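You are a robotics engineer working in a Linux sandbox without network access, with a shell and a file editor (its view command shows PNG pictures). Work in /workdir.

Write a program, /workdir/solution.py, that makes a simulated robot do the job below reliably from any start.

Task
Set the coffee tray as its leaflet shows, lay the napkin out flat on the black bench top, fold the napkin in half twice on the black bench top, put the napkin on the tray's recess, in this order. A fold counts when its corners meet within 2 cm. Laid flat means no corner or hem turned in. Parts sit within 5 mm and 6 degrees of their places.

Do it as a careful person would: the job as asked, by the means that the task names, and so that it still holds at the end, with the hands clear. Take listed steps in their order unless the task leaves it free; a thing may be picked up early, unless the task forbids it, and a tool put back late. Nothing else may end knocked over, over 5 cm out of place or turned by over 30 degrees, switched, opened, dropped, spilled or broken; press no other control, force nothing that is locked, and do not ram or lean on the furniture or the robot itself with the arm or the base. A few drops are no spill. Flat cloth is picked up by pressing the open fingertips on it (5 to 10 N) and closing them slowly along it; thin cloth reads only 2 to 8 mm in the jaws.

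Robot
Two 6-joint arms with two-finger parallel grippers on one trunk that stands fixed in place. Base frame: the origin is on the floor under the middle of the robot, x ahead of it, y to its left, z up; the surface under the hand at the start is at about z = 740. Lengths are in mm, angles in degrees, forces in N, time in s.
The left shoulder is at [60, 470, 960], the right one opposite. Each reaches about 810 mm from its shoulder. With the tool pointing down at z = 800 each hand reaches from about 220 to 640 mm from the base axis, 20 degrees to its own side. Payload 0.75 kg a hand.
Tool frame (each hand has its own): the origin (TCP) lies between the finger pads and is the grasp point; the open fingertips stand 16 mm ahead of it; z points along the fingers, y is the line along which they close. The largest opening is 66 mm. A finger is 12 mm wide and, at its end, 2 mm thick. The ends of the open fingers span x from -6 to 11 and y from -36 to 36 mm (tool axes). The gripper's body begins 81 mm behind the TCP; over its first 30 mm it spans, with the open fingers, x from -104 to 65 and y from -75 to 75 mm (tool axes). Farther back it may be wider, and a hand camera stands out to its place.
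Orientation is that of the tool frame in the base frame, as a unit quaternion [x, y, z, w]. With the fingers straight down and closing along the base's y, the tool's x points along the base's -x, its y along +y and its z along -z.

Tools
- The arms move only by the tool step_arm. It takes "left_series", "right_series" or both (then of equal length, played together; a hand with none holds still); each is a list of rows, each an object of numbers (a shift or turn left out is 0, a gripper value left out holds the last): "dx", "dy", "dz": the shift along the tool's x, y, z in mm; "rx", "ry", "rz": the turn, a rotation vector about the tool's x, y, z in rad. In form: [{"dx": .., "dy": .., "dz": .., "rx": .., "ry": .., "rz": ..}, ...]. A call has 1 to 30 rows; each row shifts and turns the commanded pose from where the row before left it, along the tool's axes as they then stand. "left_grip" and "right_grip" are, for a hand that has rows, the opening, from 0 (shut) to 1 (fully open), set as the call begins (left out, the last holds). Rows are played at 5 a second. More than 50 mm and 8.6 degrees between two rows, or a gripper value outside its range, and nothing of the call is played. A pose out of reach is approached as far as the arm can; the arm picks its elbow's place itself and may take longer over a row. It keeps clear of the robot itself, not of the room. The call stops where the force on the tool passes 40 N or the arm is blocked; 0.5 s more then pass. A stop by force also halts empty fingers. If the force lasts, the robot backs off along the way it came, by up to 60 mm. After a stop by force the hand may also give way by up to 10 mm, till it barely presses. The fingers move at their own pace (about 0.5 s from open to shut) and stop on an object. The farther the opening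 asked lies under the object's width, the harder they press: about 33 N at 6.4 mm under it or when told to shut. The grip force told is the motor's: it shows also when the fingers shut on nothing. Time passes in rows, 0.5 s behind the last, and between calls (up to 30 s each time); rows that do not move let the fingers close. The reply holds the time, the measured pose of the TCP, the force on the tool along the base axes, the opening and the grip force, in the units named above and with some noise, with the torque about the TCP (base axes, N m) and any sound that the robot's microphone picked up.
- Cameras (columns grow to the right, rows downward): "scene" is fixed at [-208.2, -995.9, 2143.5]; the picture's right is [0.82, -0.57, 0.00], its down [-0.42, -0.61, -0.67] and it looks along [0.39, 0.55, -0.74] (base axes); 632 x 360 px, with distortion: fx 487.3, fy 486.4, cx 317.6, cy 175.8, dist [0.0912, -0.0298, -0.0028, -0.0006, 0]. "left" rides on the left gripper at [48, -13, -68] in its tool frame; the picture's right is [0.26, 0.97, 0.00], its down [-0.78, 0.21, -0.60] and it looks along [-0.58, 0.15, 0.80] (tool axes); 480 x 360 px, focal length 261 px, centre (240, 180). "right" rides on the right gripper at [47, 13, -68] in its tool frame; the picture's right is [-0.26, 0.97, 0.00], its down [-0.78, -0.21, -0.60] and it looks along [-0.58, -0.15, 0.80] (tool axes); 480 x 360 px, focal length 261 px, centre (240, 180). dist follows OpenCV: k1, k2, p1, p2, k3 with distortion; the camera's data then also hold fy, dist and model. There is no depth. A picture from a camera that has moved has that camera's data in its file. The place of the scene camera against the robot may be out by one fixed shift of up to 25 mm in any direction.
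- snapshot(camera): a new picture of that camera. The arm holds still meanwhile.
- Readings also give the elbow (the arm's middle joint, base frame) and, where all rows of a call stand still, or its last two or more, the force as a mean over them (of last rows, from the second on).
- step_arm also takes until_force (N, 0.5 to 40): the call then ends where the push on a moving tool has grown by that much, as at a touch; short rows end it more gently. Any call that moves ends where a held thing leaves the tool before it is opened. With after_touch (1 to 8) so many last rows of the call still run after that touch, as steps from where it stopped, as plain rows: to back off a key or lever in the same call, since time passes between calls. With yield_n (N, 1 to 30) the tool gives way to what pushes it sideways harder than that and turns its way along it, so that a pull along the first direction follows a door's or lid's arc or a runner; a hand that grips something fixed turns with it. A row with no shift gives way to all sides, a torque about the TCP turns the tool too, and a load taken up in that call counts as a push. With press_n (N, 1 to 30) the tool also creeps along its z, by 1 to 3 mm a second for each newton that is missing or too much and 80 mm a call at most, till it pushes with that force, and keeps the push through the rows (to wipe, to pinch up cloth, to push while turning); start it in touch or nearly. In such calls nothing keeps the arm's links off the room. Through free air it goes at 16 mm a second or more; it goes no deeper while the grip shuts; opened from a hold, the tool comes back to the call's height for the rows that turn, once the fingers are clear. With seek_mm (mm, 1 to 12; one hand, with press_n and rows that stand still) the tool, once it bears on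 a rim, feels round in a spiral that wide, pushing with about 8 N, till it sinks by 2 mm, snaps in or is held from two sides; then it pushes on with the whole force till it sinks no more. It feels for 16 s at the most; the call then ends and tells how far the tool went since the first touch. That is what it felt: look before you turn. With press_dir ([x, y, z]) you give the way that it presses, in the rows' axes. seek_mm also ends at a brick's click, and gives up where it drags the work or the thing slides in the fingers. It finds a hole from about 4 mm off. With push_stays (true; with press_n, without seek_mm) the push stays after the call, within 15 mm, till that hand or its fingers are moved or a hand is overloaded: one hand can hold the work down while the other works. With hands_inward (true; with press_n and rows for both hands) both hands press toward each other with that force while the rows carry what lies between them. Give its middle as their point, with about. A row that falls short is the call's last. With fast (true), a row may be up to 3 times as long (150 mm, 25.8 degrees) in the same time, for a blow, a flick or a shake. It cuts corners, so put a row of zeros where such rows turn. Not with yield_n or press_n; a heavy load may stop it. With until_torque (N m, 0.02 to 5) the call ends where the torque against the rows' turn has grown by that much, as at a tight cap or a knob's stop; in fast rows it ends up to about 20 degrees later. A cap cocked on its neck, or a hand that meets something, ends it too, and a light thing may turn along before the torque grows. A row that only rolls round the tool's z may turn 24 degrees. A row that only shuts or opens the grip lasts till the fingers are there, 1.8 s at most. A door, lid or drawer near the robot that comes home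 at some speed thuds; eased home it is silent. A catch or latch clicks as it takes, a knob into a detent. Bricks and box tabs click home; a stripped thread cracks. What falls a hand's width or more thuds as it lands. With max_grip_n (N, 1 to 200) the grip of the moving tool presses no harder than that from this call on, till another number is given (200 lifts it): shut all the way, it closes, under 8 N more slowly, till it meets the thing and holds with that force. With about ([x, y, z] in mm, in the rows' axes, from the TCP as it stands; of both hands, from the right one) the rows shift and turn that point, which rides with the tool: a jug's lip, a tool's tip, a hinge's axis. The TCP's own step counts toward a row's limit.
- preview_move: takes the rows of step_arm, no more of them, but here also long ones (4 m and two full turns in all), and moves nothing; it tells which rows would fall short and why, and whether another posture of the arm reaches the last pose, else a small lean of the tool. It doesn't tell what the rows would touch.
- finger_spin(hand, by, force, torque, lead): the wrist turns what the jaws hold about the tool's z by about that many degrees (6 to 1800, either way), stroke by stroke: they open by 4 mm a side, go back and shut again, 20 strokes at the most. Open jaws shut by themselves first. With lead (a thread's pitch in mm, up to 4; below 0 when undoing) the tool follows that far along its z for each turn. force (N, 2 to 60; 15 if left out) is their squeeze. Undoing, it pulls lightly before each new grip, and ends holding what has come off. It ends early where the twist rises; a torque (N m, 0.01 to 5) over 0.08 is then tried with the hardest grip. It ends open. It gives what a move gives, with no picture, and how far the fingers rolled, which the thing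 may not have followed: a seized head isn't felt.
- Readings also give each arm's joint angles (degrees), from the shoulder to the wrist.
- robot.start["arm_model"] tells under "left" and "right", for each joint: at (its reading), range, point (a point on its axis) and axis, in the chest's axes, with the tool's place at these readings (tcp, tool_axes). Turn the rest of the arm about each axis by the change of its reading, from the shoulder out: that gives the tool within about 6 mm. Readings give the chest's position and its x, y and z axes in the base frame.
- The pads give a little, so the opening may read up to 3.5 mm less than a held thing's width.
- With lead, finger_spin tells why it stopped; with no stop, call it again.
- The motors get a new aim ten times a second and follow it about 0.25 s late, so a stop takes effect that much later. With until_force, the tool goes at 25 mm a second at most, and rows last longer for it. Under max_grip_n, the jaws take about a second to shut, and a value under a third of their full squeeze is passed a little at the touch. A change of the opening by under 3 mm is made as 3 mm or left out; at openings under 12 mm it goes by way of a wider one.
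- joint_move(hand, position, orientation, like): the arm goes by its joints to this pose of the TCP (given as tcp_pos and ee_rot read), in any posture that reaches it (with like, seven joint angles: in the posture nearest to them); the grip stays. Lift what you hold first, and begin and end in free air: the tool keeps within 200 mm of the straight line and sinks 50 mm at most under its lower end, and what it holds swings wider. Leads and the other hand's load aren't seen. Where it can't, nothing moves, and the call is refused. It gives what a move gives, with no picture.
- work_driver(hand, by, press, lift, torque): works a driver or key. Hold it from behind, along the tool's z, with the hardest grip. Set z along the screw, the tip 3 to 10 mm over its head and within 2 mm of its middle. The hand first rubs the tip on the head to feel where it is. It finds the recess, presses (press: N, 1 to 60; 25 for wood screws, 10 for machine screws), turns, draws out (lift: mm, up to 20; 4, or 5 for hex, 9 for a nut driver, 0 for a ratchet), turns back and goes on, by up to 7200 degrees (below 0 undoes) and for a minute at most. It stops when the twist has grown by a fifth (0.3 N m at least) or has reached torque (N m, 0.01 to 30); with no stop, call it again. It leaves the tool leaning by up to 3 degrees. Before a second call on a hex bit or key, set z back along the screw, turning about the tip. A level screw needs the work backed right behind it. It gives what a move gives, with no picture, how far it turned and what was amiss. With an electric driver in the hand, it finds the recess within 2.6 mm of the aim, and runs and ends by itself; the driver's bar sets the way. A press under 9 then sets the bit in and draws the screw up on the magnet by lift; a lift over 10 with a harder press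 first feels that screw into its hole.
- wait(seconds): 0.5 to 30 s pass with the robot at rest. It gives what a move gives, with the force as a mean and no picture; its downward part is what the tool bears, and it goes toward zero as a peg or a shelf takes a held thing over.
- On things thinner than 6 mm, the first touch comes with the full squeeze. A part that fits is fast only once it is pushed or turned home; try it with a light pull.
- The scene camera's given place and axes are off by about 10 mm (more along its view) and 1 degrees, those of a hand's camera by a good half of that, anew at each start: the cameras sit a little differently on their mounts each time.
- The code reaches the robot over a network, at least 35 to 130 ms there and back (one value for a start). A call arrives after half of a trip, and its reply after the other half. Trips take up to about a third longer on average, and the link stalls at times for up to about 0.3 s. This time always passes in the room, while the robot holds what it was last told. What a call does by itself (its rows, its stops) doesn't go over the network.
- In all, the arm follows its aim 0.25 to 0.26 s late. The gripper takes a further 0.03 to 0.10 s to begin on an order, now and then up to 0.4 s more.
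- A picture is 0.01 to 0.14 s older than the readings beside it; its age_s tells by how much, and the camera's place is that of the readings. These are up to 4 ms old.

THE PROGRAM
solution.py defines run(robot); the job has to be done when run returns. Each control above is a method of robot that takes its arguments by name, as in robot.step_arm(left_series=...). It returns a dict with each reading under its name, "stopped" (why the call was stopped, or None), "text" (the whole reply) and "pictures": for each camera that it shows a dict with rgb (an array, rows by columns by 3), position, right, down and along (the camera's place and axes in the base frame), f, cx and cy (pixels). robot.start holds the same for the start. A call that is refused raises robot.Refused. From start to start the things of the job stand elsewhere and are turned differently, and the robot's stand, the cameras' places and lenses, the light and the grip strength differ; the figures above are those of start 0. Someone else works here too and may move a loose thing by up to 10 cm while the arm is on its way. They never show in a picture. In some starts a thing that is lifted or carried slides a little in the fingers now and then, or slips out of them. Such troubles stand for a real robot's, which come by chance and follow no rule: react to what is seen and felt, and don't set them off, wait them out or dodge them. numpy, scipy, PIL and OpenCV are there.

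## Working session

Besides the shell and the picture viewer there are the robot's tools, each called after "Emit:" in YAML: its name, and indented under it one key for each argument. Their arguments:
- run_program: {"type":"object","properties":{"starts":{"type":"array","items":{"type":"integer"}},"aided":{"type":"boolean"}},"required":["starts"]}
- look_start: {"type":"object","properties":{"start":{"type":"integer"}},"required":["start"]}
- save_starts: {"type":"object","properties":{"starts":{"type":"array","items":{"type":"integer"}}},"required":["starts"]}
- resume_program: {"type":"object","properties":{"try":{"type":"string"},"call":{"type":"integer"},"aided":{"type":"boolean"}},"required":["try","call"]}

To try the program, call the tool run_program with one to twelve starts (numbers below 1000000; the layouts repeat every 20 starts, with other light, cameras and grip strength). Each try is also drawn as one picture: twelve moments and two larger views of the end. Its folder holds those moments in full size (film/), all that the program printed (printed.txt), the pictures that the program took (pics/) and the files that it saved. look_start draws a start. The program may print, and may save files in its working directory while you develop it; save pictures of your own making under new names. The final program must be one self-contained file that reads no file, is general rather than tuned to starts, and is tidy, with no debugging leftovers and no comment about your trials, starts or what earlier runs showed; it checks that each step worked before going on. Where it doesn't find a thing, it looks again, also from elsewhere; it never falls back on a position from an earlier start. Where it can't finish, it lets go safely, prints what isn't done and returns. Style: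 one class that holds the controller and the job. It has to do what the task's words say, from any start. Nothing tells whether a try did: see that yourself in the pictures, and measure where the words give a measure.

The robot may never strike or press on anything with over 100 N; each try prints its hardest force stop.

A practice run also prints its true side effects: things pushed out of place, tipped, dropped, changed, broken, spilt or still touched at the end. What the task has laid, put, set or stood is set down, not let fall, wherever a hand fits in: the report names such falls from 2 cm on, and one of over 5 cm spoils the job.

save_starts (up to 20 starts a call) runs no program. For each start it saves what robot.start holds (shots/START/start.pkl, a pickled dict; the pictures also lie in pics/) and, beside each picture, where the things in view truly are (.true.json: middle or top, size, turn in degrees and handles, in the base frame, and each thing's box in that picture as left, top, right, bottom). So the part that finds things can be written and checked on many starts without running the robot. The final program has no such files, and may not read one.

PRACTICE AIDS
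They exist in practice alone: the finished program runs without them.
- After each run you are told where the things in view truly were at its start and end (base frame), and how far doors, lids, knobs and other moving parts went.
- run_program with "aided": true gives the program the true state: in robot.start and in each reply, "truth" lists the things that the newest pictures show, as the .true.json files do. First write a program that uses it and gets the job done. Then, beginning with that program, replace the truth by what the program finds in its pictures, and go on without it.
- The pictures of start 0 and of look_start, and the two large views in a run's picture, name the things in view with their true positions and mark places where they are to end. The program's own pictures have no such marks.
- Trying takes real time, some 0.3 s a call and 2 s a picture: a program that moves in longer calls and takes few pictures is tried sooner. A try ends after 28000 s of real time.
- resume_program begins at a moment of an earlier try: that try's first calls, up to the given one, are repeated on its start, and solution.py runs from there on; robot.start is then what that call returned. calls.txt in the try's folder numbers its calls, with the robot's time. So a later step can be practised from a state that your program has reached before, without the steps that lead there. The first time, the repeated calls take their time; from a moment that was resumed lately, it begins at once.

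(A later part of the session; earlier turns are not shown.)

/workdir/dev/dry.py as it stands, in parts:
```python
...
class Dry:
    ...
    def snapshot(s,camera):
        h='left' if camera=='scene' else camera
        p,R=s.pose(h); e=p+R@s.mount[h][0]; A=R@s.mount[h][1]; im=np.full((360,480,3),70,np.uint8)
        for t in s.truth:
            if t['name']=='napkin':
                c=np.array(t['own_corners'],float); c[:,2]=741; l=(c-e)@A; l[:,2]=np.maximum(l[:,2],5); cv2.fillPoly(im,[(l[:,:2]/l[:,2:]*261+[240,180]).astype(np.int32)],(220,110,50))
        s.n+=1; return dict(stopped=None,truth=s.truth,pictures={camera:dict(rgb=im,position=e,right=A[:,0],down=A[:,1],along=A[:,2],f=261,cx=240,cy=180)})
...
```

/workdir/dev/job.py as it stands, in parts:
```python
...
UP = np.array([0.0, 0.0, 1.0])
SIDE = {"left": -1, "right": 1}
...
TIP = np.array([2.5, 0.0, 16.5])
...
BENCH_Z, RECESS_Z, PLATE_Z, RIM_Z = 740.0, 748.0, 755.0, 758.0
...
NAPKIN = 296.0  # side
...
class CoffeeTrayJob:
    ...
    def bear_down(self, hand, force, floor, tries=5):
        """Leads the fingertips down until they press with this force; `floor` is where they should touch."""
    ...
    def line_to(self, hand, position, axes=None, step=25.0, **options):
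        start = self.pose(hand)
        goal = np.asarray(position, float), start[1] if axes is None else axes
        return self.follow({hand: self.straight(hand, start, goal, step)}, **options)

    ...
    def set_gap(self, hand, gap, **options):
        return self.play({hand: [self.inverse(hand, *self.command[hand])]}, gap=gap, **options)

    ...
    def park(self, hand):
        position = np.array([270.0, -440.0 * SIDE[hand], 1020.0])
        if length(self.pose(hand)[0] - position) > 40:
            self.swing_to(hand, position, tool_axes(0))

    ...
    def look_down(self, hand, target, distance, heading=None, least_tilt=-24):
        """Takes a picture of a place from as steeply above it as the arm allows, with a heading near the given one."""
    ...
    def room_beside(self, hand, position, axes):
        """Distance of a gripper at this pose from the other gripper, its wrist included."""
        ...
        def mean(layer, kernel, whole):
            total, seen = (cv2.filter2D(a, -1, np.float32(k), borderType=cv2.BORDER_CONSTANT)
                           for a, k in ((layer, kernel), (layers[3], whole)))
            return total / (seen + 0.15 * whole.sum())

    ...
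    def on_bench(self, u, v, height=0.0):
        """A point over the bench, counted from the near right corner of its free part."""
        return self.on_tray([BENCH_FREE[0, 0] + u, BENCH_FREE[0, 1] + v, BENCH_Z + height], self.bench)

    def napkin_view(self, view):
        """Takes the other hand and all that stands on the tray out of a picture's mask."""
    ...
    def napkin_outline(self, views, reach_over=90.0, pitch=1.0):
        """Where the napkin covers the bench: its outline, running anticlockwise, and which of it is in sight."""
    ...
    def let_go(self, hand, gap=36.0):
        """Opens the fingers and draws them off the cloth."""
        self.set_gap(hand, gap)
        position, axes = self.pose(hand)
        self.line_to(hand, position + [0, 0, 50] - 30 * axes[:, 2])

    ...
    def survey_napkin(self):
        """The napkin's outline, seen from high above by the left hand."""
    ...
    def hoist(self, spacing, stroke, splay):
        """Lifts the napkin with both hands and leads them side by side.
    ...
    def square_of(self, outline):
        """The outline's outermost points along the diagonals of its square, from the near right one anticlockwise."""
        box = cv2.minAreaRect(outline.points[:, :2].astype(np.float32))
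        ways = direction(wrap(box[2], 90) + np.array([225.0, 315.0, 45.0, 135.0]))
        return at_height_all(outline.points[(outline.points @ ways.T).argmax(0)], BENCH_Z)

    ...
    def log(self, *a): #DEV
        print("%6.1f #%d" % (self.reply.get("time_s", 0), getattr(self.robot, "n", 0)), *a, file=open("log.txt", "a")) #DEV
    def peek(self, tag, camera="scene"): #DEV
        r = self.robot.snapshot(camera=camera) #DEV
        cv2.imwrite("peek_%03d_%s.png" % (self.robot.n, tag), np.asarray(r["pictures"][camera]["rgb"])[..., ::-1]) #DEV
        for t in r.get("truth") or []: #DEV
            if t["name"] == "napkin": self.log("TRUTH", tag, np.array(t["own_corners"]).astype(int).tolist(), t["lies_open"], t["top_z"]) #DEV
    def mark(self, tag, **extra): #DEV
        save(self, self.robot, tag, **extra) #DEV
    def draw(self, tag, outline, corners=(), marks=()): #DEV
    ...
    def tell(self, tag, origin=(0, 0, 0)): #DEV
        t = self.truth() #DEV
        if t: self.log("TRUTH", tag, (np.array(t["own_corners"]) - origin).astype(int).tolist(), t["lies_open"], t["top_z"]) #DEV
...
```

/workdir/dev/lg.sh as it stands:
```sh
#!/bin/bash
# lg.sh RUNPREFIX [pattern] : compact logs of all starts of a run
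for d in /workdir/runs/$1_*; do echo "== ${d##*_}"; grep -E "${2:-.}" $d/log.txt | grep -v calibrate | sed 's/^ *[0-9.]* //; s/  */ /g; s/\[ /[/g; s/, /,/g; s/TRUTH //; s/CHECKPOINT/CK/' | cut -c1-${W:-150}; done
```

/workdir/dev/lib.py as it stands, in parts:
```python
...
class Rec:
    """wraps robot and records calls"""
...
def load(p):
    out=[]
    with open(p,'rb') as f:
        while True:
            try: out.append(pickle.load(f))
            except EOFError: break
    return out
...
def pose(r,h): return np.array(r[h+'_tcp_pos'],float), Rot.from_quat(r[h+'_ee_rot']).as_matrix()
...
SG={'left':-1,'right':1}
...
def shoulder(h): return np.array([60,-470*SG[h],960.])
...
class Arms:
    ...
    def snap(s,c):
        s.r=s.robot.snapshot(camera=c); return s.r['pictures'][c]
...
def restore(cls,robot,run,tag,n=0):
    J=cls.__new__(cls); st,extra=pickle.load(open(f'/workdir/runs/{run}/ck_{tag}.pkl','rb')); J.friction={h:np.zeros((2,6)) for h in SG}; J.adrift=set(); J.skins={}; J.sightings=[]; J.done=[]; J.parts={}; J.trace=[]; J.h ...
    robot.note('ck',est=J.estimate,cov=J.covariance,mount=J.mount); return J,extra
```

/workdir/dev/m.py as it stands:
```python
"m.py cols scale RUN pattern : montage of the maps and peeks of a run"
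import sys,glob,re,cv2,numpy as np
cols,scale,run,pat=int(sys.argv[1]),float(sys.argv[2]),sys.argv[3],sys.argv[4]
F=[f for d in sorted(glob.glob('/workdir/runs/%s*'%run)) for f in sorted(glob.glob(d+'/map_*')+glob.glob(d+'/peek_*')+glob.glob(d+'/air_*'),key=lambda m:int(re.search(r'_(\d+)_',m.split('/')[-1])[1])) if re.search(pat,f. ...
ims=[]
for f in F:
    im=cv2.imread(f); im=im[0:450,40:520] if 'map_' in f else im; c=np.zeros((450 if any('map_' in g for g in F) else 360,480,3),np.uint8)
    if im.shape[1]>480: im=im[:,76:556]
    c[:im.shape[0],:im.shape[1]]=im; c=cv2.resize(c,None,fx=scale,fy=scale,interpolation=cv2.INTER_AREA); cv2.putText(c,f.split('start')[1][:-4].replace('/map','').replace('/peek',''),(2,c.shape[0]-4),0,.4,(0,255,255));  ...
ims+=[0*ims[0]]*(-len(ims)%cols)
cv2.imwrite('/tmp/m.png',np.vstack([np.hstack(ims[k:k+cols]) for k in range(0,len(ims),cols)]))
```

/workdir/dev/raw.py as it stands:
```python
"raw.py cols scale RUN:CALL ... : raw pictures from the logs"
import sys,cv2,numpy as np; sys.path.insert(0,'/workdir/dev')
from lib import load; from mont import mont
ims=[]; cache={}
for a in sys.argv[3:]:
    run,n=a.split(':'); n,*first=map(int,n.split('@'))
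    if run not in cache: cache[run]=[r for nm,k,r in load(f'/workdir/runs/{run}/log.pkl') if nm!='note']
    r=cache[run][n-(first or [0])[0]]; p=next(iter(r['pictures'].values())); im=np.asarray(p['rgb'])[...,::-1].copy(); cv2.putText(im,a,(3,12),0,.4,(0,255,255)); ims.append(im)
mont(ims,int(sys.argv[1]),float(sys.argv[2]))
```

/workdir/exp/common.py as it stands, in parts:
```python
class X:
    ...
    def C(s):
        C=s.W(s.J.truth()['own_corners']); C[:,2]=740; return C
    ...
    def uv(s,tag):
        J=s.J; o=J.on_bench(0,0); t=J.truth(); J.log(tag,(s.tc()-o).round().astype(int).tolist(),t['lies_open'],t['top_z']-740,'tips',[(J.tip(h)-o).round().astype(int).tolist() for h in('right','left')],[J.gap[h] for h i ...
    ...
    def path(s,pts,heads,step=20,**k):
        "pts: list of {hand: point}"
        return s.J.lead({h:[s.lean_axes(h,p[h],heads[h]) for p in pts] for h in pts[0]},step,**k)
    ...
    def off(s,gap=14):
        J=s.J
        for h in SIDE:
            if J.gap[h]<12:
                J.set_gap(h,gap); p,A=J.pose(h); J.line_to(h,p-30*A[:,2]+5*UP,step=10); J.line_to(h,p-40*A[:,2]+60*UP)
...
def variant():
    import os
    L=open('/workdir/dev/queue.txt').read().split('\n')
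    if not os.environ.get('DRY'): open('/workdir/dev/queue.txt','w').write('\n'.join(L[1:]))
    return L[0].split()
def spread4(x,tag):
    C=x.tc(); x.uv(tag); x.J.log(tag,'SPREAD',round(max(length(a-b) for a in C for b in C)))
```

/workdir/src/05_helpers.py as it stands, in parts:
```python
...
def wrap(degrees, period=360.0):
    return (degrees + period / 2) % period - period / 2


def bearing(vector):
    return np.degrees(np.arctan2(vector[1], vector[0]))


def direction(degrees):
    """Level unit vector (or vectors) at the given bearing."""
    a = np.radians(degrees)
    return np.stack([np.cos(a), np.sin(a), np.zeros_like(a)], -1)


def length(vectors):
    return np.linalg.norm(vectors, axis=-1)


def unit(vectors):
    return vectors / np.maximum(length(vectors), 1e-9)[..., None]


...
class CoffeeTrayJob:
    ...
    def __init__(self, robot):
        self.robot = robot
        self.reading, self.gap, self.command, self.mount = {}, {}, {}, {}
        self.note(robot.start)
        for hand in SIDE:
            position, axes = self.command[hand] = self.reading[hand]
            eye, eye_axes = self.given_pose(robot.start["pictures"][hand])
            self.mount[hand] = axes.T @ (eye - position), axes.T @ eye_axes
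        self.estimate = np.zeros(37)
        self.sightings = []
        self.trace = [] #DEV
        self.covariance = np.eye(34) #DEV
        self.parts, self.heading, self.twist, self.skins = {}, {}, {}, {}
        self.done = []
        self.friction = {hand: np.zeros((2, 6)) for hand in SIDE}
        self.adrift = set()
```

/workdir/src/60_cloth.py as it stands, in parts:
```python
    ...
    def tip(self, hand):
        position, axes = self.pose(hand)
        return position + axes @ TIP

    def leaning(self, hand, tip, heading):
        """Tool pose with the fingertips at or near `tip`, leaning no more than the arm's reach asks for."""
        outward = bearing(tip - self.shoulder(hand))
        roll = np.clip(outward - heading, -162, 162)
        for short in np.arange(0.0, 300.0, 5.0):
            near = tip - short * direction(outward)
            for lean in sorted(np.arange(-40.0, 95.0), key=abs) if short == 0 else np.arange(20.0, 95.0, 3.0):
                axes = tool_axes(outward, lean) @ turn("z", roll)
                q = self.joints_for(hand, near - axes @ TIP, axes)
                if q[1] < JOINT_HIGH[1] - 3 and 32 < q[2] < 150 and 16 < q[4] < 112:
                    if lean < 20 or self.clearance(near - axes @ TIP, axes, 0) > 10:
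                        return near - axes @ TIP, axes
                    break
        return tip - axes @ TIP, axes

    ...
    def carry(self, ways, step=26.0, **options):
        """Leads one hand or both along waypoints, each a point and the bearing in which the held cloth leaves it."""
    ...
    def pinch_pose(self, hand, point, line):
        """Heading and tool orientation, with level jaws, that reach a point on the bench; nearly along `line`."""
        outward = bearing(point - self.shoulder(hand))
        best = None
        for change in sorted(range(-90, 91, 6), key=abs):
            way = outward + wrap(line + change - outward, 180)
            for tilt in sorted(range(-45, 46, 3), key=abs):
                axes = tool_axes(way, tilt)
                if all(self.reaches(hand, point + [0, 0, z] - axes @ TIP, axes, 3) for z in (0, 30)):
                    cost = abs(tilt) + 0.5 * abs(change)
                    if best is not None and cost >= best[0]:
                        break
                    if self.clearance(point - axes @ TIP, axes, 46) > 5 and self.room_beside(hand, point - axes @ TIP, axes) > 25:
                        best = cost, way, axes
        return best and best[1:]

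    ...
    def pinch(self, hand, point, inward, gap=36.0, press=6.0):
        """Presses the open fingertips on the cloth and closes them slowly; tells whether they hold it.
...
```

```bash
cd /workdir; python3 - <<'EOF'
import re
p='src/60_cloth.py'; s=open(p).read()
s=s.replace('''        """Tool pose with the fingertips at or near `tip`, leaning no more than the arm's reach asks for."""
        outward = bearing(tip - self.shoulder(hand))
''','''        """Tool pose with the fingertips at or near `tip`, leaning no more than the reach and the hand's slant ask for."""
        least = self.slant[hand]
        outward = heading if least else bearing(tip - self.shoulder(hand))
''')
s=s.replace("for lean in sorted(np.arange(-40.0, 95.0), key=abs) if short == 0 else np.arange(20.0, 95.0, 3.0):","for lean in sorted(np.arange(least or -40.0, 95.0), key=abs) if short == 0 else np.arange(20.0, 95.0, 3.0):")
s=s.replace("for tilt in sorted(range(-45, 46, 3), key=abs):","for tilt in sorted(range(self.slant[hand] or -45, 52, 3), key=abs):")
s=s.replace("self.room_beside(hand, point - axes @ TIP, axes) > 25:","self.room_beside(hand, point - axes @ TIP, axes) > 15:")
open(p,'w').write(s)
p='src/05_helpers.py'; s=open(p).read()
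s=s.replace("        self.done = []\n","        self.slant = dict.fromkeys(SIDE, 0)\n        self.done = []\n")
open(p,'w').write(s)
p='dev/lib.py'; s=open(p).read()
s=s.replace("J.twist={};","J.twist={}; J.slant={h:0 for h in SG};")
open(p,'w').write(s)
EOF
cat > src/70_fold.py <<'EOF'

    # ---------------------------------------------------------------- folding

    @staticmethod
    def fit_line(along, off, spread=2.5):
        """Offset and slope of the nearly level line that the most of these points lie on, and their number."""
        best = 0, 0.0, 0.0
        for slope in np.arange(-0.3, 0.301, 0.02) if len(off) else ():
            rest = np.sort(off - slope * along)
            counts = np.searchsorted(rest, rest + 2 * spread) - np.arange(len(rest))
            best = max(best, (counts.max(), rest[counts.argmax()] + spread, slope))
        count, offset, slope = best
        if count > 10:
            close = np.abs(off - offset - slope * along) <= spread + 0.01
            slope, offset = np.polyfit(along[close], off[close], 1)
        return offset, slope, count

    def laid_corners(self, origin, along, across, width):
        """The corners of the end that lies on the bench near `origin`, seen under the part that is still held."""
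        edges = []
        for hand in SIDE:
            outline = self.napkin_outline([self.napkin_view(self.snap(hand))], reach_over=20.0)
            self.draw("laid" + hand[0], outline) #DEV
            if outline:
                tangents = unit(np.roll(outline.points, -5, 0) - np.roll(outline.points, 5, 0))
                frame = np.stack([along, across], 1)
                edges.append(np.hstack([(outline.points - origin) @ frame, np.cross(tangents, UP) @ frame])[outline.sighted])
        a, b, facing_a, facing_b = np.vstack(edges + [np.zeros((0, 4))]).T
        end = (facing_a < -0.9) & (np.abs(a) < 55) & (b > -30) & (b < width + 30)
        offset, slope, count = self.fit_line(b[end], a[end])
        if count < 40:
            return None
        depth, sides = a - offset - slope * b, []
        for place, facing in ((0.0, -1), (width, 1)):
            side = (facing * facing_b > 0.85) & (depth > 4) & (depth < 70) & (np.abs(b - place) < 50)
            sides.append(self.fit_line(depth[side], b[side]))
        (first, _, first_count), (second, _, second_count) = sides
        self.log("laid", round(offset), round(slope, 2), count, sides) #DEV
        if max(first_count, second_count) < 20:
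            return None
        if min(first_count, second_count) < 20 or abs(second - first - width + 5) > 20:
            first, second = (first, first + width - 5) if first_count > second_count else (second - width + 5, second)
        return [origin + (offset + slope * b) * along + b * across for b in (first, second)]

    def lay_fold(self, start, along, across, width, spacing):
        """Folds the napkin, held by the corners of one end, by laying down its lower half and turning back over it.

        It is hung up with the right hand's edge over `start`; `along` points to where the fold comes to lie, and
        `across` to the left hand.
        """
        inward = {hand: self.heading[hand] - self.twist[hand] for hand in SIDE}

        def lead_end(middle, across, stroke, **options):
            way = np.cross(across, UP) * np.sign(np.cross(across, UP) @ along)
            turned = wrap(bearing(way) - bearing(along))
            self.carry({hand: [(middle + far * way - side * spacing / 2 * across + height * UP, inward[hand] + turned)
                               for far, height in stroke] for hand, side in SIDE.items()}, **options)

        middle = start + width / 2 * across
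        lead_end(middle, across, ((80, 130), (50, 220), (0, 305), (0, 300), (0, 295), (50, 240), (165, 125), (80, 85)), rest=2)
        self.tell("view", self.on_bench(0, 0)) #DEV
        corners = self.laid_corners(start + 30 * along, along, across, width)
        self.log("corners", corners and [(c - self.on_bench(0, 0)).round().tolist() for c in corners]); self.mark("view%d" % width) #DEV
        if corners is None:
            corners = [start + 30 * along, start + 30 * along + width * across]
        lead_end(np.mean(corners, 0), unit(corners[1] - corners[0]), ((50, 55), (28, 25), (23, 7)), step=14.0, rest=2)
        self.tell("down", self.on_bench(0, 0)) #DEV
        held = all(map(self.holds_cloth, SIDE))
        for hand in SIDE:
            self.bear_down(hand, 3.0, BENCH_Z + 4)
            self.set_gap(hand, 36)
        for hand in SIDE:
            position, axes = self.pose(hand)
            self.line_to(hand, position + 20 * UP - 5 * axes[:, 2], step=8)
            self.line_to(hand, position + 35 * UP - 60 * axes[:, 2])
        return held
EOF
cat > exp/f4.py <<'EOF'
exec(open('/workdir/exp/common.py').read())
def run(robot):
    V=variant(); robot=Rec(robot); J,e=restore(CoffeeTrayJob,robot,'063_start7','f1',249); x=X(J,robot); J.log('VARIANT',V)
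    o=J.survey_napkin(); S=J.square_of(o); a=unit(S[1]-S[0]); t=unit(S[3]-S[0]); w=length(S[1]-S[0]); J.park('left')
    J.slant={'right':int(V[0]),'left':int(V[1])}; gap=float(V[2])
    J.pinch('right',S[0]+20*a+20*t,bearing(t)-30,gap,9); x.uv('R')
    J.pinch('left',S[1]-18*a+20*t,bearing(t),gap,9); x.uv('L'); J.mark('held2')
    sp=length(J.tip('left')-J.tip('right')); J.log('sp',sp,w,J.room_beside('left',*J.pose('left')))
    J.lay_fold(J.on_bench(25,15),direction(90),direction(0),w,sp-10); J.slant={'right':0,'left':0}
    J.park('right'); J.look_down('left',x.C().mean(0)+50*a+40*t,260); J.peek('c','left'); spread4(x,'f2'); J.mark('f2')
EOF
printf '30 30 38\n' > dev/queue.txt; python3 dev/build.py exp/f4.py; DRY="063_start7 f1" timeout 500 python3 dev/dry.py 063_start7 249 233 2>&1 | tail -4
```

```text
    o=J.survey_napkin(); S=J.square_of(o); a=unit(S[1]-S[0]); t=unit(S[3]-S[0]); w=length(S[1]-S[0]); J.park('left')
  File "/workdir/solution.py", line 1542, in survey_napkin
    raise self.Trouble("the napkin is not on the bench")
<run_path>.CoffeeTrayJob.Trouble: the napkin is not on the bench
```

```bash
cd /workdir; python3 - <<'EOF'
p='dev/dry.py'; s=open(p).read()
s=s.replace("c[:,2]=741; l=","c=c if t['lies_open']>0.6 else np.array(t['centre'])+np.array([[-74,-74,0],[74,-74,0],[74,74,0],[-74,74,0]])*[1,2 if t['lies_open']>.35 else 1,1]; c[:,2]=741; l=")
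open(p,'w').write(s)
EOF
DRY="063_start7 f1" timeout 500 python3 dev/dry.py 063_start7 249 233 2>&1 | tail -4
```

```text
dry ok: calls 40 rows 264 cpu 0
```

Emit:
resume_program:
  try: "063_start7"
  call: 249
  aided: true

```text
start 7: the program ran to its end; ended at 545 s after 41 calls; force stops 0; side effects: none; picture: runs/065_start7/film.png
truly, at the start (base frame, mm): small water glass middle [581.0, -346.0, 776.0], turned -99.0 degrees; brass candle dish middle [508.0, -340.0, 746.0], turned -91.0 degrees; mini pumpkin middle [552.0, -435.0, 763.0], turned -37.0 degrees; red sugar pot middle [428.0, -341.0, 759.0], turned -105.0 degrees; little cream jug middle [346.0, -338.0, 766.0], turned 2.0 degrees; little saucer middle [395.0, -426.0, 748.0], turned -90.0 degrees; green coffee cup middle [302.0, -416.0, 765.0], turned -82.0 degrees; wooden sugar lid middle [465.0, -420.0, 753.0], turned -90.0 degrees; night light candle middle [730.0, -271.0, 751.0], turned -150.0 degrees; napkin middle [502.0, 84.0, 755.0], its own corners [[531.0, 180.0, 741.0], [486.0, 103.0, 740.0], [418.0, 3.0, 741.0], [510.0, 64.0, 776.0]], 23% lying open; black bench top top [545.0, -67.0, 740.0], turned 90.0 degrees; tray's recess top [391.0, -172.0, 748.0], turned -90.0 degrees; stem tape middle [475.0, -535.0, 749.0], turned -90.0 degrees; raffia spool middle [395.0, -535.0, 754.0], turned -90.0 degrees; votive middle [555.0, -530.0, 753.0], turned -90.0 degrees; oak coffee tray middle [460.0, -172.0, 749.0], turned -90.0 degrees
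truly, at the end (base frame, mm): small water glass middle [581.0, -346.0, 776.0], turned -99.0 degrees; brass candle dish middle [508.0, -340.0, 746.0], turned -91.0 degrees; mini pumpkin middle [552.0, -435.0, 763.0], turned -37.0 degrees; red sugar pot middle [428.0, -341.0, 759.0], turned -105.0 degrees; little cream jug middle [346.0, -338.0, 766.0], turned 2.0 degrees; little saucer middle [395.0, -426.0, 748.0], turned -90.0 degrees; green coffee cup middle [302.0, -416.0, 765.0], turned -82.0 degrees; wooden sugar lid middle [465.0, -420.0, 753.0], turned -90.0 degrees; night light candle middle [730.0, -271.0, 751.0], turned -150.0 degrees; napkin middle [374.0, 54.0, 751.0], its own corners [[382.0, 54.0, 750.0], [357.0, -14.0, 741.0], [297.0, 6.0, 742.0], [307.0, -47.0, 743.0]], 27% lying open; black bench top top [545.0, -67.0, 740.0], turned 90.0 degrees; tray's recess top [391.0, -172.0, 748.0], turned -90.0 degrees; pin frog middle [315.0, -535.0, 750.0], turned -90.0 degrees; raffia spool middle [395.0, -535.0, 754.0], turned -90.0 degrees; oak coffee tray middle [460.0, -172.0, 749.0], turned -90.0 degrees; stem tape middle [475.0, -535.0, 749.0], turned -90.0 degrees
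truly, parts that move: brown box inner wall turns from 90 (shut) to 0 (open) degrees: -0 at the start, -0 to -0 on the way, -0 at the end; brown box right front ear turns from 90 (shut) to 0 (open) degrees: -0 at the start, -0 to -0 on the way, -0 at the end; brown box front wall turns from 90 (shut) to 0 (open) degrees: -0 at the start, -0 to -0 on the way, -0 at the end
```

```bash
cd /workdir; W=190 dev/lg.sh 065 "." | grep -v press; python3 dev/m.py 3 0.7 "065" "peek|laid"
```

```text
== start7
#249 VARIANT ['30','30','38']
#253 survey 0.46 [[274,-13,746],[306,278,742],[305,267,747],[273,-16,750]] 0.46 764.0
#262 firm right 3.4 [1.14 1.61 5.51] [-0.2,-0.8,8.8] 54 48 30
#262 R [[23,45,15],[47,325,2],[44,312,6],[28,46,23]] 0.44 23.0 tips [[43,61,6],[8,497,262]] [3.4,65.8]
#273 firm left 1.9 [1.81 0.07 5.08] [3.0,-2.9,9.1] 84 -114 33
#273 L [[24,45,14],[52,317,2],[48,304,7],[28,45,23]] 0.43 23.0 tips [[43,61,6],[135,47,5]] [3.4,1.9]
#273 CK held2 call 273
#273 sp 92.96983053645955 130.0800364159104 18.10553596142054
#275 view [[126,114,9],[107,40,1],[44,55,4],[34,75,100]] 0.23 840.0
#277 laid -24 -0.04 105 [(np.float64(27.44783789713758),np.float64(-0.3),np.int64(9)),(np.float64(149.66673044149263),np.float64(0.10815255129845382),np.int64(63))]
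#277 corners [[50.0,20.0,0.0],[175.0,15.0,0.0]]
#277 CK view130 call 277
#278 down [[125,106,10],[105,37,1],[41,55,1],[57,26,30]] 0.26 778.0
#286 arch right 5 9
#290 c [[382,54,750],[357,-14,741],[297,6,742],[307,-47,743]] 0.27 775.0
#290 f2 [[127,109,10],[102,41,1],[42,61,2],[52,8,3]] 0.27 35.0 tips [[7,-386,260],[84,125,162]] [35.8,65.8]
#290 f2 SPREAD 126
#290 CK f2 call 290
```

View /tmp/m.png

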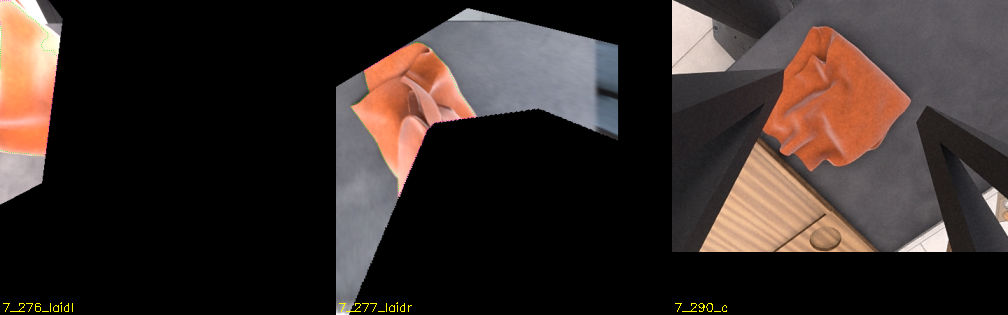

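```bash
cd /workdir; python3 - <<'EOF'
import sys; sys.path.insert(0,'dev')
from lib import load
import cv2,numpy as np
ims=[]
for run in('063_start7','055_start7'):
    P=[r['pictures'] for n,k,r in load(f'runs/{run}/log.pkl') if n=='snapshot']
    for p in (P[:2] if run[:3]=='063' else P[6:8]):
        im=np.asarray(next(iter(p.values()))['rgb'])[...,::-1]; t=np.log((im[...,2]+8.)/(im[...,1]+8))>0.55; y,x=np.nonzero(cv2.erode(t.astype(np.uint8),np.ones((5,5)))); cx,cy=int(np.median(x)),int(np.median(y))
        c=np.pad(im,((100,100),(110,110),(0,0)))[cy:cy+200,cx:cx+220]; ims.append(cv2.resize(c,None,fx=2.2,fy=2.2,interpolation=cv2.INTER_CUBIC))
cv2.imwrite('/tmp/m.png',np.hstack(ims[:3]))
EOF
```

```text
<stdin>:8: RuntimeWarning: divide by zero encountered in divide
```

View /tmp/m.png

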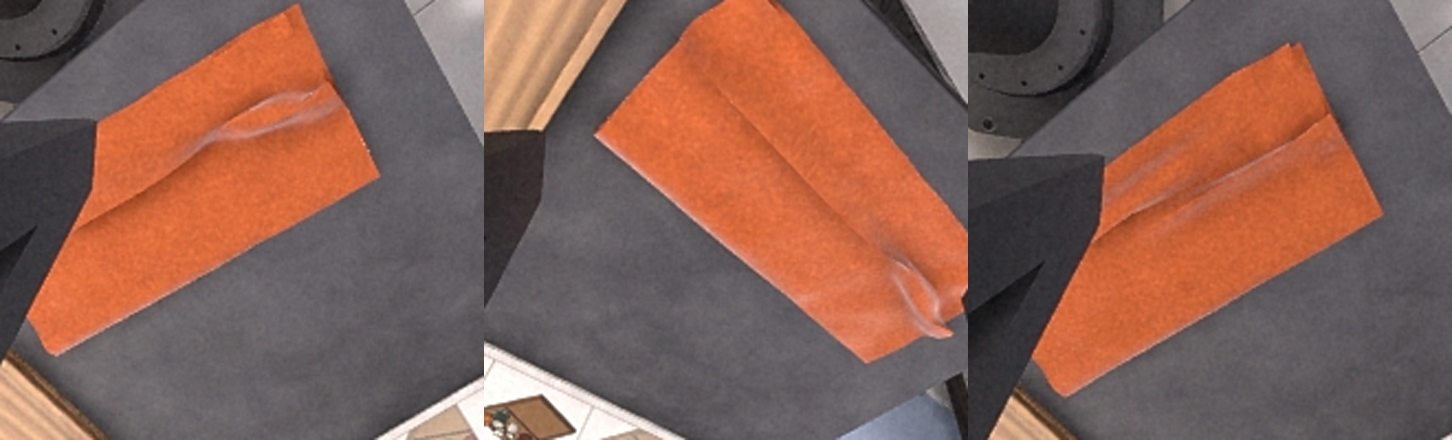

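```bash
cd /workdir; python3 - <<'EOF'
p='src/70_fold.py'; s=open(p).read()
i=s.index("    def lay_fold(")
s=s[:i]+'''    def fold_once(self, spacing=250.0):
        """Folds the napkin, held by its near corners, by laying down its lower half and turning back over it."""
        v = 55 + spacing / 2
        self.hoist(spacing, [(u, v, z, 90) for u, z in ((50, 200), (0, 305), (0, 300), (0, 295), (50, 240))], 45.0)
        self.carry({hand: [(self.on_bench(165, v - side * spacing / 2, 125), 90 * side)] for hand, side in SIDE.items()}, rest=2)
        self.tell("view", self.on_bench(0, 0)) #DEV
        corners = self.laid_corners(self.on_bench(35, v - NAPKIN / 2), direction(0), direction(90), NAPKIN)
        self.log("corners", corners and [(c - self.on_bench(0, 0)).round().tolist() for c in corners]); self.mark("view") #DEV
        right, left = corners or (self.on_bench(35, v - NAPKIN / 2), self.on_bench(35, v + NAPKIN / 2))
        line = bearing(left - right)
        self.carry({hand: [(0.5 * (right + left) + back * direction(line - 90) - side * spacing / 2 * direction(line) + z * UP,
                            line - 90 + 45 * side) for back, z in ((105, 95), (70, 70), (45, 45), (32, 20), (27, 7))]
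                    for hand, side in SIDE.items()}, step=16.0, rest=2)
        self.tell("down", self.on_bench(0, 0)) #DEV
        held = all(map(self.holds_cloth, SIDE))
        for hand in SIDE:
            self.bear_down(hand, 3.0, BENCH_Z + 4)
            self.set_gap(hand, 36)
        for hand in SIDE:
            position, axes = self.pose(hand)
            self.line_to(hand, position + 20 * UP - 5 * axes[:, 2], step=8)
            self.line_to(hand, position + 35 * UP - 60 * axes[:, 2])
        return held
'''
open(p,'w').write(s)
EOF
cat > exp/f5.py <<'EOF'
exec(open('/workdir/exp/common.py').read())
def second(J,x,V):
    o=J.survey_napkin(); x.uv('f1'); J.mark('f1')
    S=J.square_of(o); a=unit(S[1]+S[2]-S[0]-S[3]); t=np.cross(UP,a); way=bearing(a); near=(S[0]+S[3])/2; d=float(V[0]); gap=float(V[1])
    m=near+d*a; J.pinch('left',m,way,gap,10); x.uv('mid')
    s=J.on_bench(100,330); w=float(V[2]); t=direction(-90)
    J.carry({'left':[(m+120*UP,way),(m+200*UP,way),(s+200*UP,w)]},rest=2); x.uv('hang2')
    J.carry({'left':[(s+80*t+130*UP,w),(s+250*t+15*UP,w),(s+280*t+8*UP,w)]},rest=2); x.uv('laid2'); J.let_go('left')
    J.look_down('left',x.C().mean(0)+50*a+40*t,260); J.peek('c','left'); spread4(x,'f2'); J.mark('f2')
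def run(robot):
    V=variant(); robot=Rec(robot); J,e=restore(CoffeeTrayJob,robot,'055_start7','held',228); x=X(J,robot); J.log('VARIANT',V)
    J.fold_once(); J.park('right'); second(J,x,V)
EOF
printf '26 42 0\n' > dev/queue.txt; python3 dev/build.py exp/f5.py
```

```text
(no output)
```

Emit:
resume_program:
  try: "055_start7"
  call: 228
  aided: true

```text
start 7: the program ran to its end; ended at 504 s after 35 calls; force stops 0; side effects: none; picture: runs/066_start7/film.png
truly, at the start (base frame, mm): small water glass middle [581.0, -346.0, 776.0], turned -99.0 degrees; brass candle dish middle [508.0, -340.0, 746.0], turned -91.0 degrees; mini pumpkin middle [552.0, -435.0, 763.0], turned -37.0 degrees; red sugar pot middle [428.0, -341.0, 759.0], turned -105.0 degrees; little cream jug middle [346.0, -338.0, 766.0], turned 2.0 degrees; little saucer middle [395.0, -426.0, 748.0], turned -90.0 degrees; green coffee cup middle [302.0, -416.0, 765.0], turned -82.0 degrees; wooden sugar lid middle [465.0, -420.0, 753.0], turned -90.0 degrees; night light candle middle [730.0, -271.0, 751.0], turned -150.0 degrees; napkin middle [502.0, 84.0, 755.0], its own corners [[531.0, 180.0, 741.0], [486.0, 103.0, 740.0], [418.0, 3.0, 741.0], [510.0, 64.0, 776.0]], 23% lying open; black bench top top [545.0, -67.0, 740.0], turned 90.0 degrees; tray's recess top [391.0, -172.0, 748.0], turned -90.0 degrees; stem tape middle [475.0, -535.0, 749.0], turned -90.0 degrees; raffia spool middle [395.0, -535.0, 754.0], turned -90.0 degrees; votive middle [555.0, -530.0, 753.0], turned -90.0 degrees; oak coffee tray middle [460.0, -172.0, 749.0], turned -90.0 degrees
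truly, at the end (base frame, mm): small water glass middle [581.0, -346.0, 776.0], turned -99.0 degrees; brass candle dish middle [508.0, -340.0, 746.0], turned -91.0 degrees; mini pumpkin middle [552.0, -435.0, 763.0], turned -37.0 degrees; red sugar pot middle [428.0, -341.0, 759.0], turned -105.0 degrees; little cream jug middle [346.0, -338.0, 766.0], turned 2.0 degrees; little saucer middle [395.0, -426.0, 748.0], turned -90.0 degrees; green coffee cup middle [302.0, -416.0, 765.0], turned -82.0 degrees; wooden sugar lid middle [465.0, -420.0, 753.0], turned -90.0 degrees; night light candle middle [730.0, -271.0, 751.0], turned -150.0 degrees; napkin middle [367.0, 101.0, 752.0], its own corners [[307.0, 51.0, 741.0], [338.0, 256.0, 751.0], [300.0, 102.0, 741.0], [331.0, 119.0, 744.0]], 29% lying open; tray's recess top [391.0, -172.0, 748.0], turned -90.0 degrees; pin frog middle [315.0, -535.0, 750.0], turned -90.0 degrees; raffia spool middle [395.0, -535.0, 754.0], turned -90.0 degrees; stem tape middle [475.0, -535.0, 749.0], turned -90.0 degrees; oak coffee tray middle [460.0, -172.0, 749.0], turned -90.0 degrees; brown box inner wall middle [430.0, -632.0, 741.0], turned to -0.0 degrees (shut 90.0, open 0.0)
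truly, parts that move: brown box inner wall turns from 90 (shut) to 0 (open) degrees: -0 at the start, -0 to -0 on the way, -0 at the end; brown box right front ear turns from 90 (shut) to 0 (open) degrees: -0 at the start, -0 to -0 on the way, -0 at the end
```

```bash
cd /workdir; W=190 dev/lg.sh 066 "." | grep -v press | sed 's/np.float64//g;s/np.int64//g;s/\(\.[0-9]\)[0-9]*/\1/g'; python3 dev/m.py 4 0.7 "066" "peek|laid|survey"
```

```text
== start7
#228 VARIANT ['26','42','0']
#230 view [[25,41,5],[53,331,2],[148,315,130],[155,38,145]] 0.5 885.0
#232 laid -10 0.1 341 [(0.0,0.0,0),(0.0,0.0,0)]
#232 corners None
#232 CK view call 232
#233 down [[24,41,6],[54,332,2],[36,305,7],[37,44,28]] 0.4 768.0
#248 survey 0.4 [[282,-14,746],[314,281,742],[295,263,744],[293,-21,752]] 0.4 769.0
#248 f1 [[27,41,6],[59,336,2],[40,318,4],[38,34,12]] 0.4 29.0 tips [[9,-387,263],[-12,24,271]] [35.5,65.8]
#248 CK f1 call 248
#256 firm left 1.9 [2.1 -0.0 1.7] [-0.6,2.2,11.9] -6 -6 0
#256 mid [[22,50,6],[53,330,2],[27,301,4],[22,54,8]] 0.4 28.0 tips [[8,-388,262],[63,179,2]] [35.5,1.9]
#257 hang2 [[51,167,8],[45,356,2],[61,350,79],[77,291,74]] 0.2 214.0 tips [[8,-388,262],[101,331,199]] [35.5,1.9]
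#258 laid2 [[52,105,1],[82,311,11],[45,157,1],[76,173,3]] 0.2 40.0 tips [[8,-388,262],[101,53,10]] [35.5,1.9]
#263 c [[307,51,741],[338,256,751],[300,102,741],[331,119,744]] 0.2 781.0
#263 f2 [[52,106,1],[83,311,11],[45,157,1],[76,174,4]] 0.2 41.0 tips [[8,-388,262],[67,166,167]] [35.5,66.0]
#263 f2 SPREAD 208
#263 CK f2 call 263
```

View /tmp/m.png

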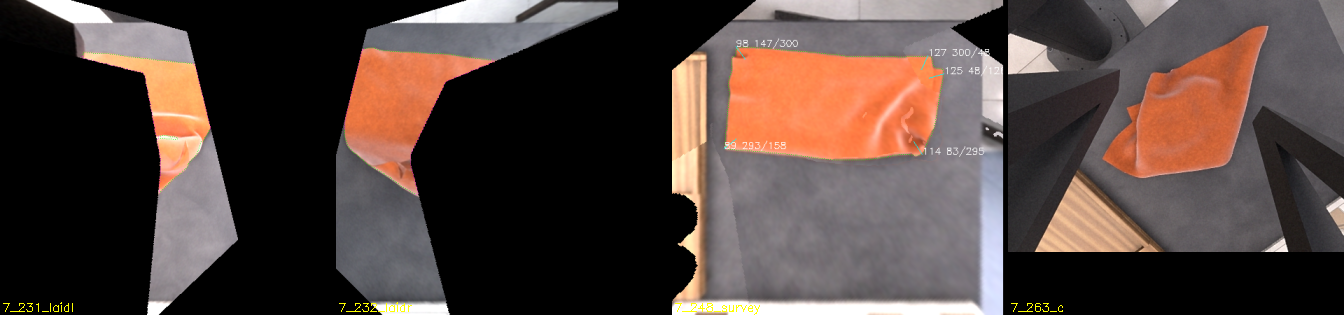

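```bash
cd /workdir; python3 dev/raw.py 2 1 066_start7:231@228 066_start7:232@228
```

```text
(no output)
```

View /tmp/m.png

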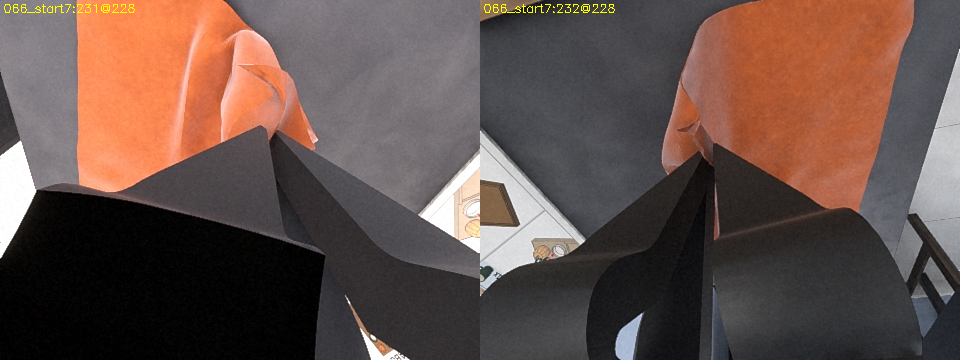

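```bash
cd /workdir; cat > src/70_fold.py <<'EOF'

    # ---------------------------------------------------------------- folding

    @staticmethod
    def fit_line(along, off, spread=2.5):
        """Offset and slope of the nearly level line that the most of these points lie on, and their number."""
        best = 0, 0.0, 0.0
        for slope in np.arange(-0.3, 0.301, 0.02) if len(off) else ():
            rest = np.sort(off - slope * along)
            counts = np.searchsorted(rest, rest + 2 * spread) - np.arange(len(rest))
            best = max(best, (counts.max(), rest[counts.argmax()] + spread, slope))
        count, offset, slope = best
        if count > 10:
            close = np.abs(off - offset - slope * along) <= spread + 0.01
            slope, offset = np.polyfit(along[close], off[close], 1)
        return offset, slope, count

    def lower_hem(self, middle, line):
        """Middle and bearing of the hem that lies on the bench under the held half, improved from a guess."""
        frame, edges = np.stack([direction(line - 90), direction(line)], 1), [np.zeros((0, 4))]
        for hand in SIDE:
            outline = self.napkin_outline([self.napkin_view(self.snap(hand))], reach_over=20.0)
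            self.draw("laid" + hand[0], outline) #DEV
            if outline:
                normals = np.cross(unit(np.roll(outline.points, -5, 0) - np.roll(outline.points, 5, 0)), UP)
                edges.append(np.hstack([(outline.points - middle) @ frame, normals @ frame])[outline.sighted])
        far, left, facing_far, facing_left = np.vstack(edges).T
        hem = (facing_far < -0.9) & (np.abs(far) < 55) & (np.abs(left) < 180)
        offset, slope, count = self.fit_line(left[hem], far[hem])
        if count < 60:
            return middle, line
        depth, shifts = far - offset - slope * left, []
        for side in (1, -1):
            edge = (side * facing_left > 0.85) & (depth > 4) & (depth < 60) & (np.abs(side * left - NAPKIN / 2) < 50)
            place, _, count = self.fit_line(depth[edge], left[edge])
            shifts += [place - side * (NAPKIN / 2 - 1)] * (int(count) > 20)
        shift = np.mean(shifts or [0.0])
        self.log("hem", round(offset), round(slope, 2), np.round(shifts)) #DEV
        return middle + frame @ [offset + slope * shift, shift], line - np.degrees(np.arctan(slope))

    def fold_once(self, spacing=250.0):
        """Folds the napkin, held by its near corners, by laying down its lower half and turning back over it."""
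        v = 55 + spacing / 2
        self.hoist(spacing, [(u, v, z, 90) for u, z in ((50, 200), (0, 305), (0, 300), (0, 295), (50, 240))], 45.0)
        middle, line = self.on_bench(35, v), 90.0

        def lead_hem(stroke, splays, **options):
            self.carry({hand: [(middle + back * direction(line - 90) - side * spacing / 2 * direction(line) + z * UP,
                                line - 90 + splay) for back, z in stroke]
                        for (hand, side), splay in zip(SIDE.items(), splays)}, rest=2, **options)

        for stroke, splays in (([(130, 125)], (-100, 70)), ([(105, 95), (75, 70)], (-85, 50))):
            lead_hem(stroke, splays)
            self.tell("view", self.on_bench(0, 0)) #DEV
            middle, line = self.lower_hem(middle, line)
            self.log("corners", [(middle + k * 146 * direction(line) - self.on_bench(0, 0)).round().tolist() for k in (-1, 1)]) #DEV
        self.mark("view") #DEV
        lead_hem([(60, 58), (45, 45), (32, 20), (27, 7)], (-45, 45), step=14.0)
        self.tell("down", self.on_bench(0, 0)) #DEV
        held = all(map(self.holds_cloth, SIDE))
        for hand in SIDE:
            self.bear_down(hand, 3.0, BENCH_Z + 4)
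            self.set_gap(hand, 36)
        for hand in SIDE:
            position, axes = self.pose(hand)
            self.line_to(hand, position + 20 * UP - 5 * axes[:, 2], step=8)
            self.line_to(hand, position + 35 * UP - 60 * axes[:, 2])
        return held
EOF
printf '30 60 0\n' > dev/queue.txt; python3 dev/build.py exp/f5.py; cat > dev/l.sh <<'EOF'
#!/bin/bash
W=${W:-170} /workdir/dev/lg.sh $1 "${2:-.}" | grep -vE "press|CK " | sed 's/np.float64//g;s/np.int64//g;s/\(\.[0-9]\)[0-9]*/\1/g;s/\.0\b//g'
EOF
chmod +x dev/l.sh
```

```text
(no output)
```

Emit:
resume_program:
  try: "055_start7"
  call: 228
  aided: true

```text
start 7: the program ran to its end; ended at 503 s after 35 calls; force stops 0; side effects: none; picture: runs/067_start7/film.png
truly, at the start (base frame, mm): small water glass middle [581.0, -346.0, 776.0], turned -99.0 degrees; brass candle dish middle [508.0, -340.0, 746.0], turned -91.0 degrees; mini pumpkin middle [552.0, -435.0, 763.0], turned -37.0 degrees; red sugar pot middle [428.0, -341.0, 759.0], turned -105.0 degrees; little cream jug middle [346.0, -338.0, 766.0], turned 2.0 degrees; little saucer middle [395.0, -426.0, 748.0], turned -90.0 degrees; green coffee cup middle [302.0, -416.0, 765.0], turned -82.0 degrees; wooden sugar lid middle [465.0, -420.0, 753.0], turned -90.0 degrees; night light candle middle [730.0, -271.0, 751.0], turned -150.0 degrees; napkin middle [502.0, 84.0, 755.0], its own corners [[531.0, 180.0, 741.0], [486.0, 103.0, 740.0], [418.0, 3.0, 741.0], [510.0, 64.0, 776.0]], 23% lying open; black bench top top [545.0, -67.0, 740.0], turned 90.0 degrees; tray's recess top [391.0, -172.0, 748.0], turned -90.0 degrees; stem tape middle [475.0, -535.0, 749.0], turned -90.0 degrees; raffia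 spool middle [395.0, -535.0, 754.0], turned -90.0 degrees; votive middle [555.0, -530.0, 753.0], turned -90.0 degrees; oak coffee tray middle [460.0, -172.0, 749.0], turned -90.0 degrees
truly, at the end (base frame, mm): small water glass middle [581.0, -346.0, 776.0], turned -99.0 degrees; brass candle dish middle [508.0, -340.0, 746.0], turned -91.0 degrees; mini pumpkin middle [552.0, -435.0, 763.0], turned -37.0 degrees; red sugar pot middle [428.0, -341.0, 759.0], turned -105.0 degrees; little cream jug middle [346.0, -338.0, 766.0], turned 2.0 degrees; little saucer middle [395.0, -426.0, 748.0], turned -90.0 degrees; green coffee cup middle [302.0, -416.0, 765.0], turned -82.0 degrees; wooden sugar lid middle [465.0, -420.0, 753.0], turned -90.0 degrees; night light candle middle [730.0, -271.0, 751.0], turned -150.0 degrees; napkin middle [384.0, 56.0, 748.0], its own corners [[310.0, 122.0, 741.0], [304.0, 122.0, 747.0], [281.0, 81.0, 746.0], [349.0, 115.0, 741.0]], 27% lying open; black bench top top [545.0, -67.0, 740.0], turned 90.0 degrees; tray's recess top [391.0, -172.0, 748.0], turned -90.0 degrees; pin frog middle [315.0, -535.0, 750.0], turned -90.0 degrees; raffia spool middle [395.0, -535.0, 754.0], turned -90.0 degrees; oak coffee tray middle [460.0, -172.0, 749.0], turned -90.0 degrees; stem tape middle [475.0, -535.0, 749.0], turned -90.0 degrees
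truly, parts that move: brown box inner wall turns from 90 (shut) to 0 (open) degrees: -0 at the start, -0 to -0 on the way, -0 at the end; brown box right front ear turns from 90 (shut) to 0 (open) degrees: -0 at the start, -0 to -0 on the way, -0 at the end; brown box wall top turns from 90 (shut) to 0 (open) degrees: -0 at the start, -0 to -0 on the way, -0 at the end
```

```bash
cd /workdir; dev/l.sh 067; grep CHECK runs/067*/log.txt; python3 dev/m.py 3 0.6 "067" "peek|laid|survey"
```

```text
== start7
#228 VARIANT ['30','60','0']
#230 view [[27,40,4],[53,330,2],[149,315,124],[146,37,139]] 0.4 879
#232 hem 4 0.1 [7.]
#232 corners [[24,42,0],[56,333,0]]
#233 view [[26,40,5],[52,330,2],[110,315,67],[75,46,89]] 0.4 829
#235 hem 0 -0 [-2.]
#235 corners [[28,40,0],[50,331,0]]
#236 down [[23,41,6],[53,332,2],[51,309,6],[33,49,27]] 0.4 773
#249 survey 0.4 [[281,-15,746],[312,278,742],[308,264,745],[287,-16,756]] 0.4 773
#249 f1 [[26,40,6],[57,333,2],[53,319,5],[32,39,16]] 0.4 33 tips [[8,-387,262],[-12,27,271]] [35.5,65.8]
#256 firm left 7.4 [-1.1 0.1 1.2] [0,-4,10.7] -11 -11 0
#256 mid [[16,65,7],[39,310,2],[32,288,5],[19,63,11]] 0.4 32 tips [[7,-387,262],[71,182,1]] [35.5,7.4]
#257 hang2 [[58,327,69],[54,334,68],[28,346,111],[80,318,78]] 0.1 222 tips [[7,-387,262],[100,329,199]] [35.5,2.6]
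#258 laid2 [[54,177,1],[49,177,7],[27,135,6],[94,170,1]] 0.2 39 tips [[7,-387,262],[104,53,10]] [35.5,2.6]
#263 c [[310,122,741],[304,122,747],[281,81,746],[349,115,741]] 0.2 777
#263 f2 [[55,177,1],[49,177,7],[26,136,6],[94,170,1]] 0.2 37 tips [[7,-387,262],[62,142,170]] [35.5,65.5]
#263 f2 SPREAD 76
 450.1 #235 CHECKPOINT view call 235
 474.0 #249 CHECKPOINT f1 call 249
 503.2 #263 CHECKPOINT f2 call 263
```

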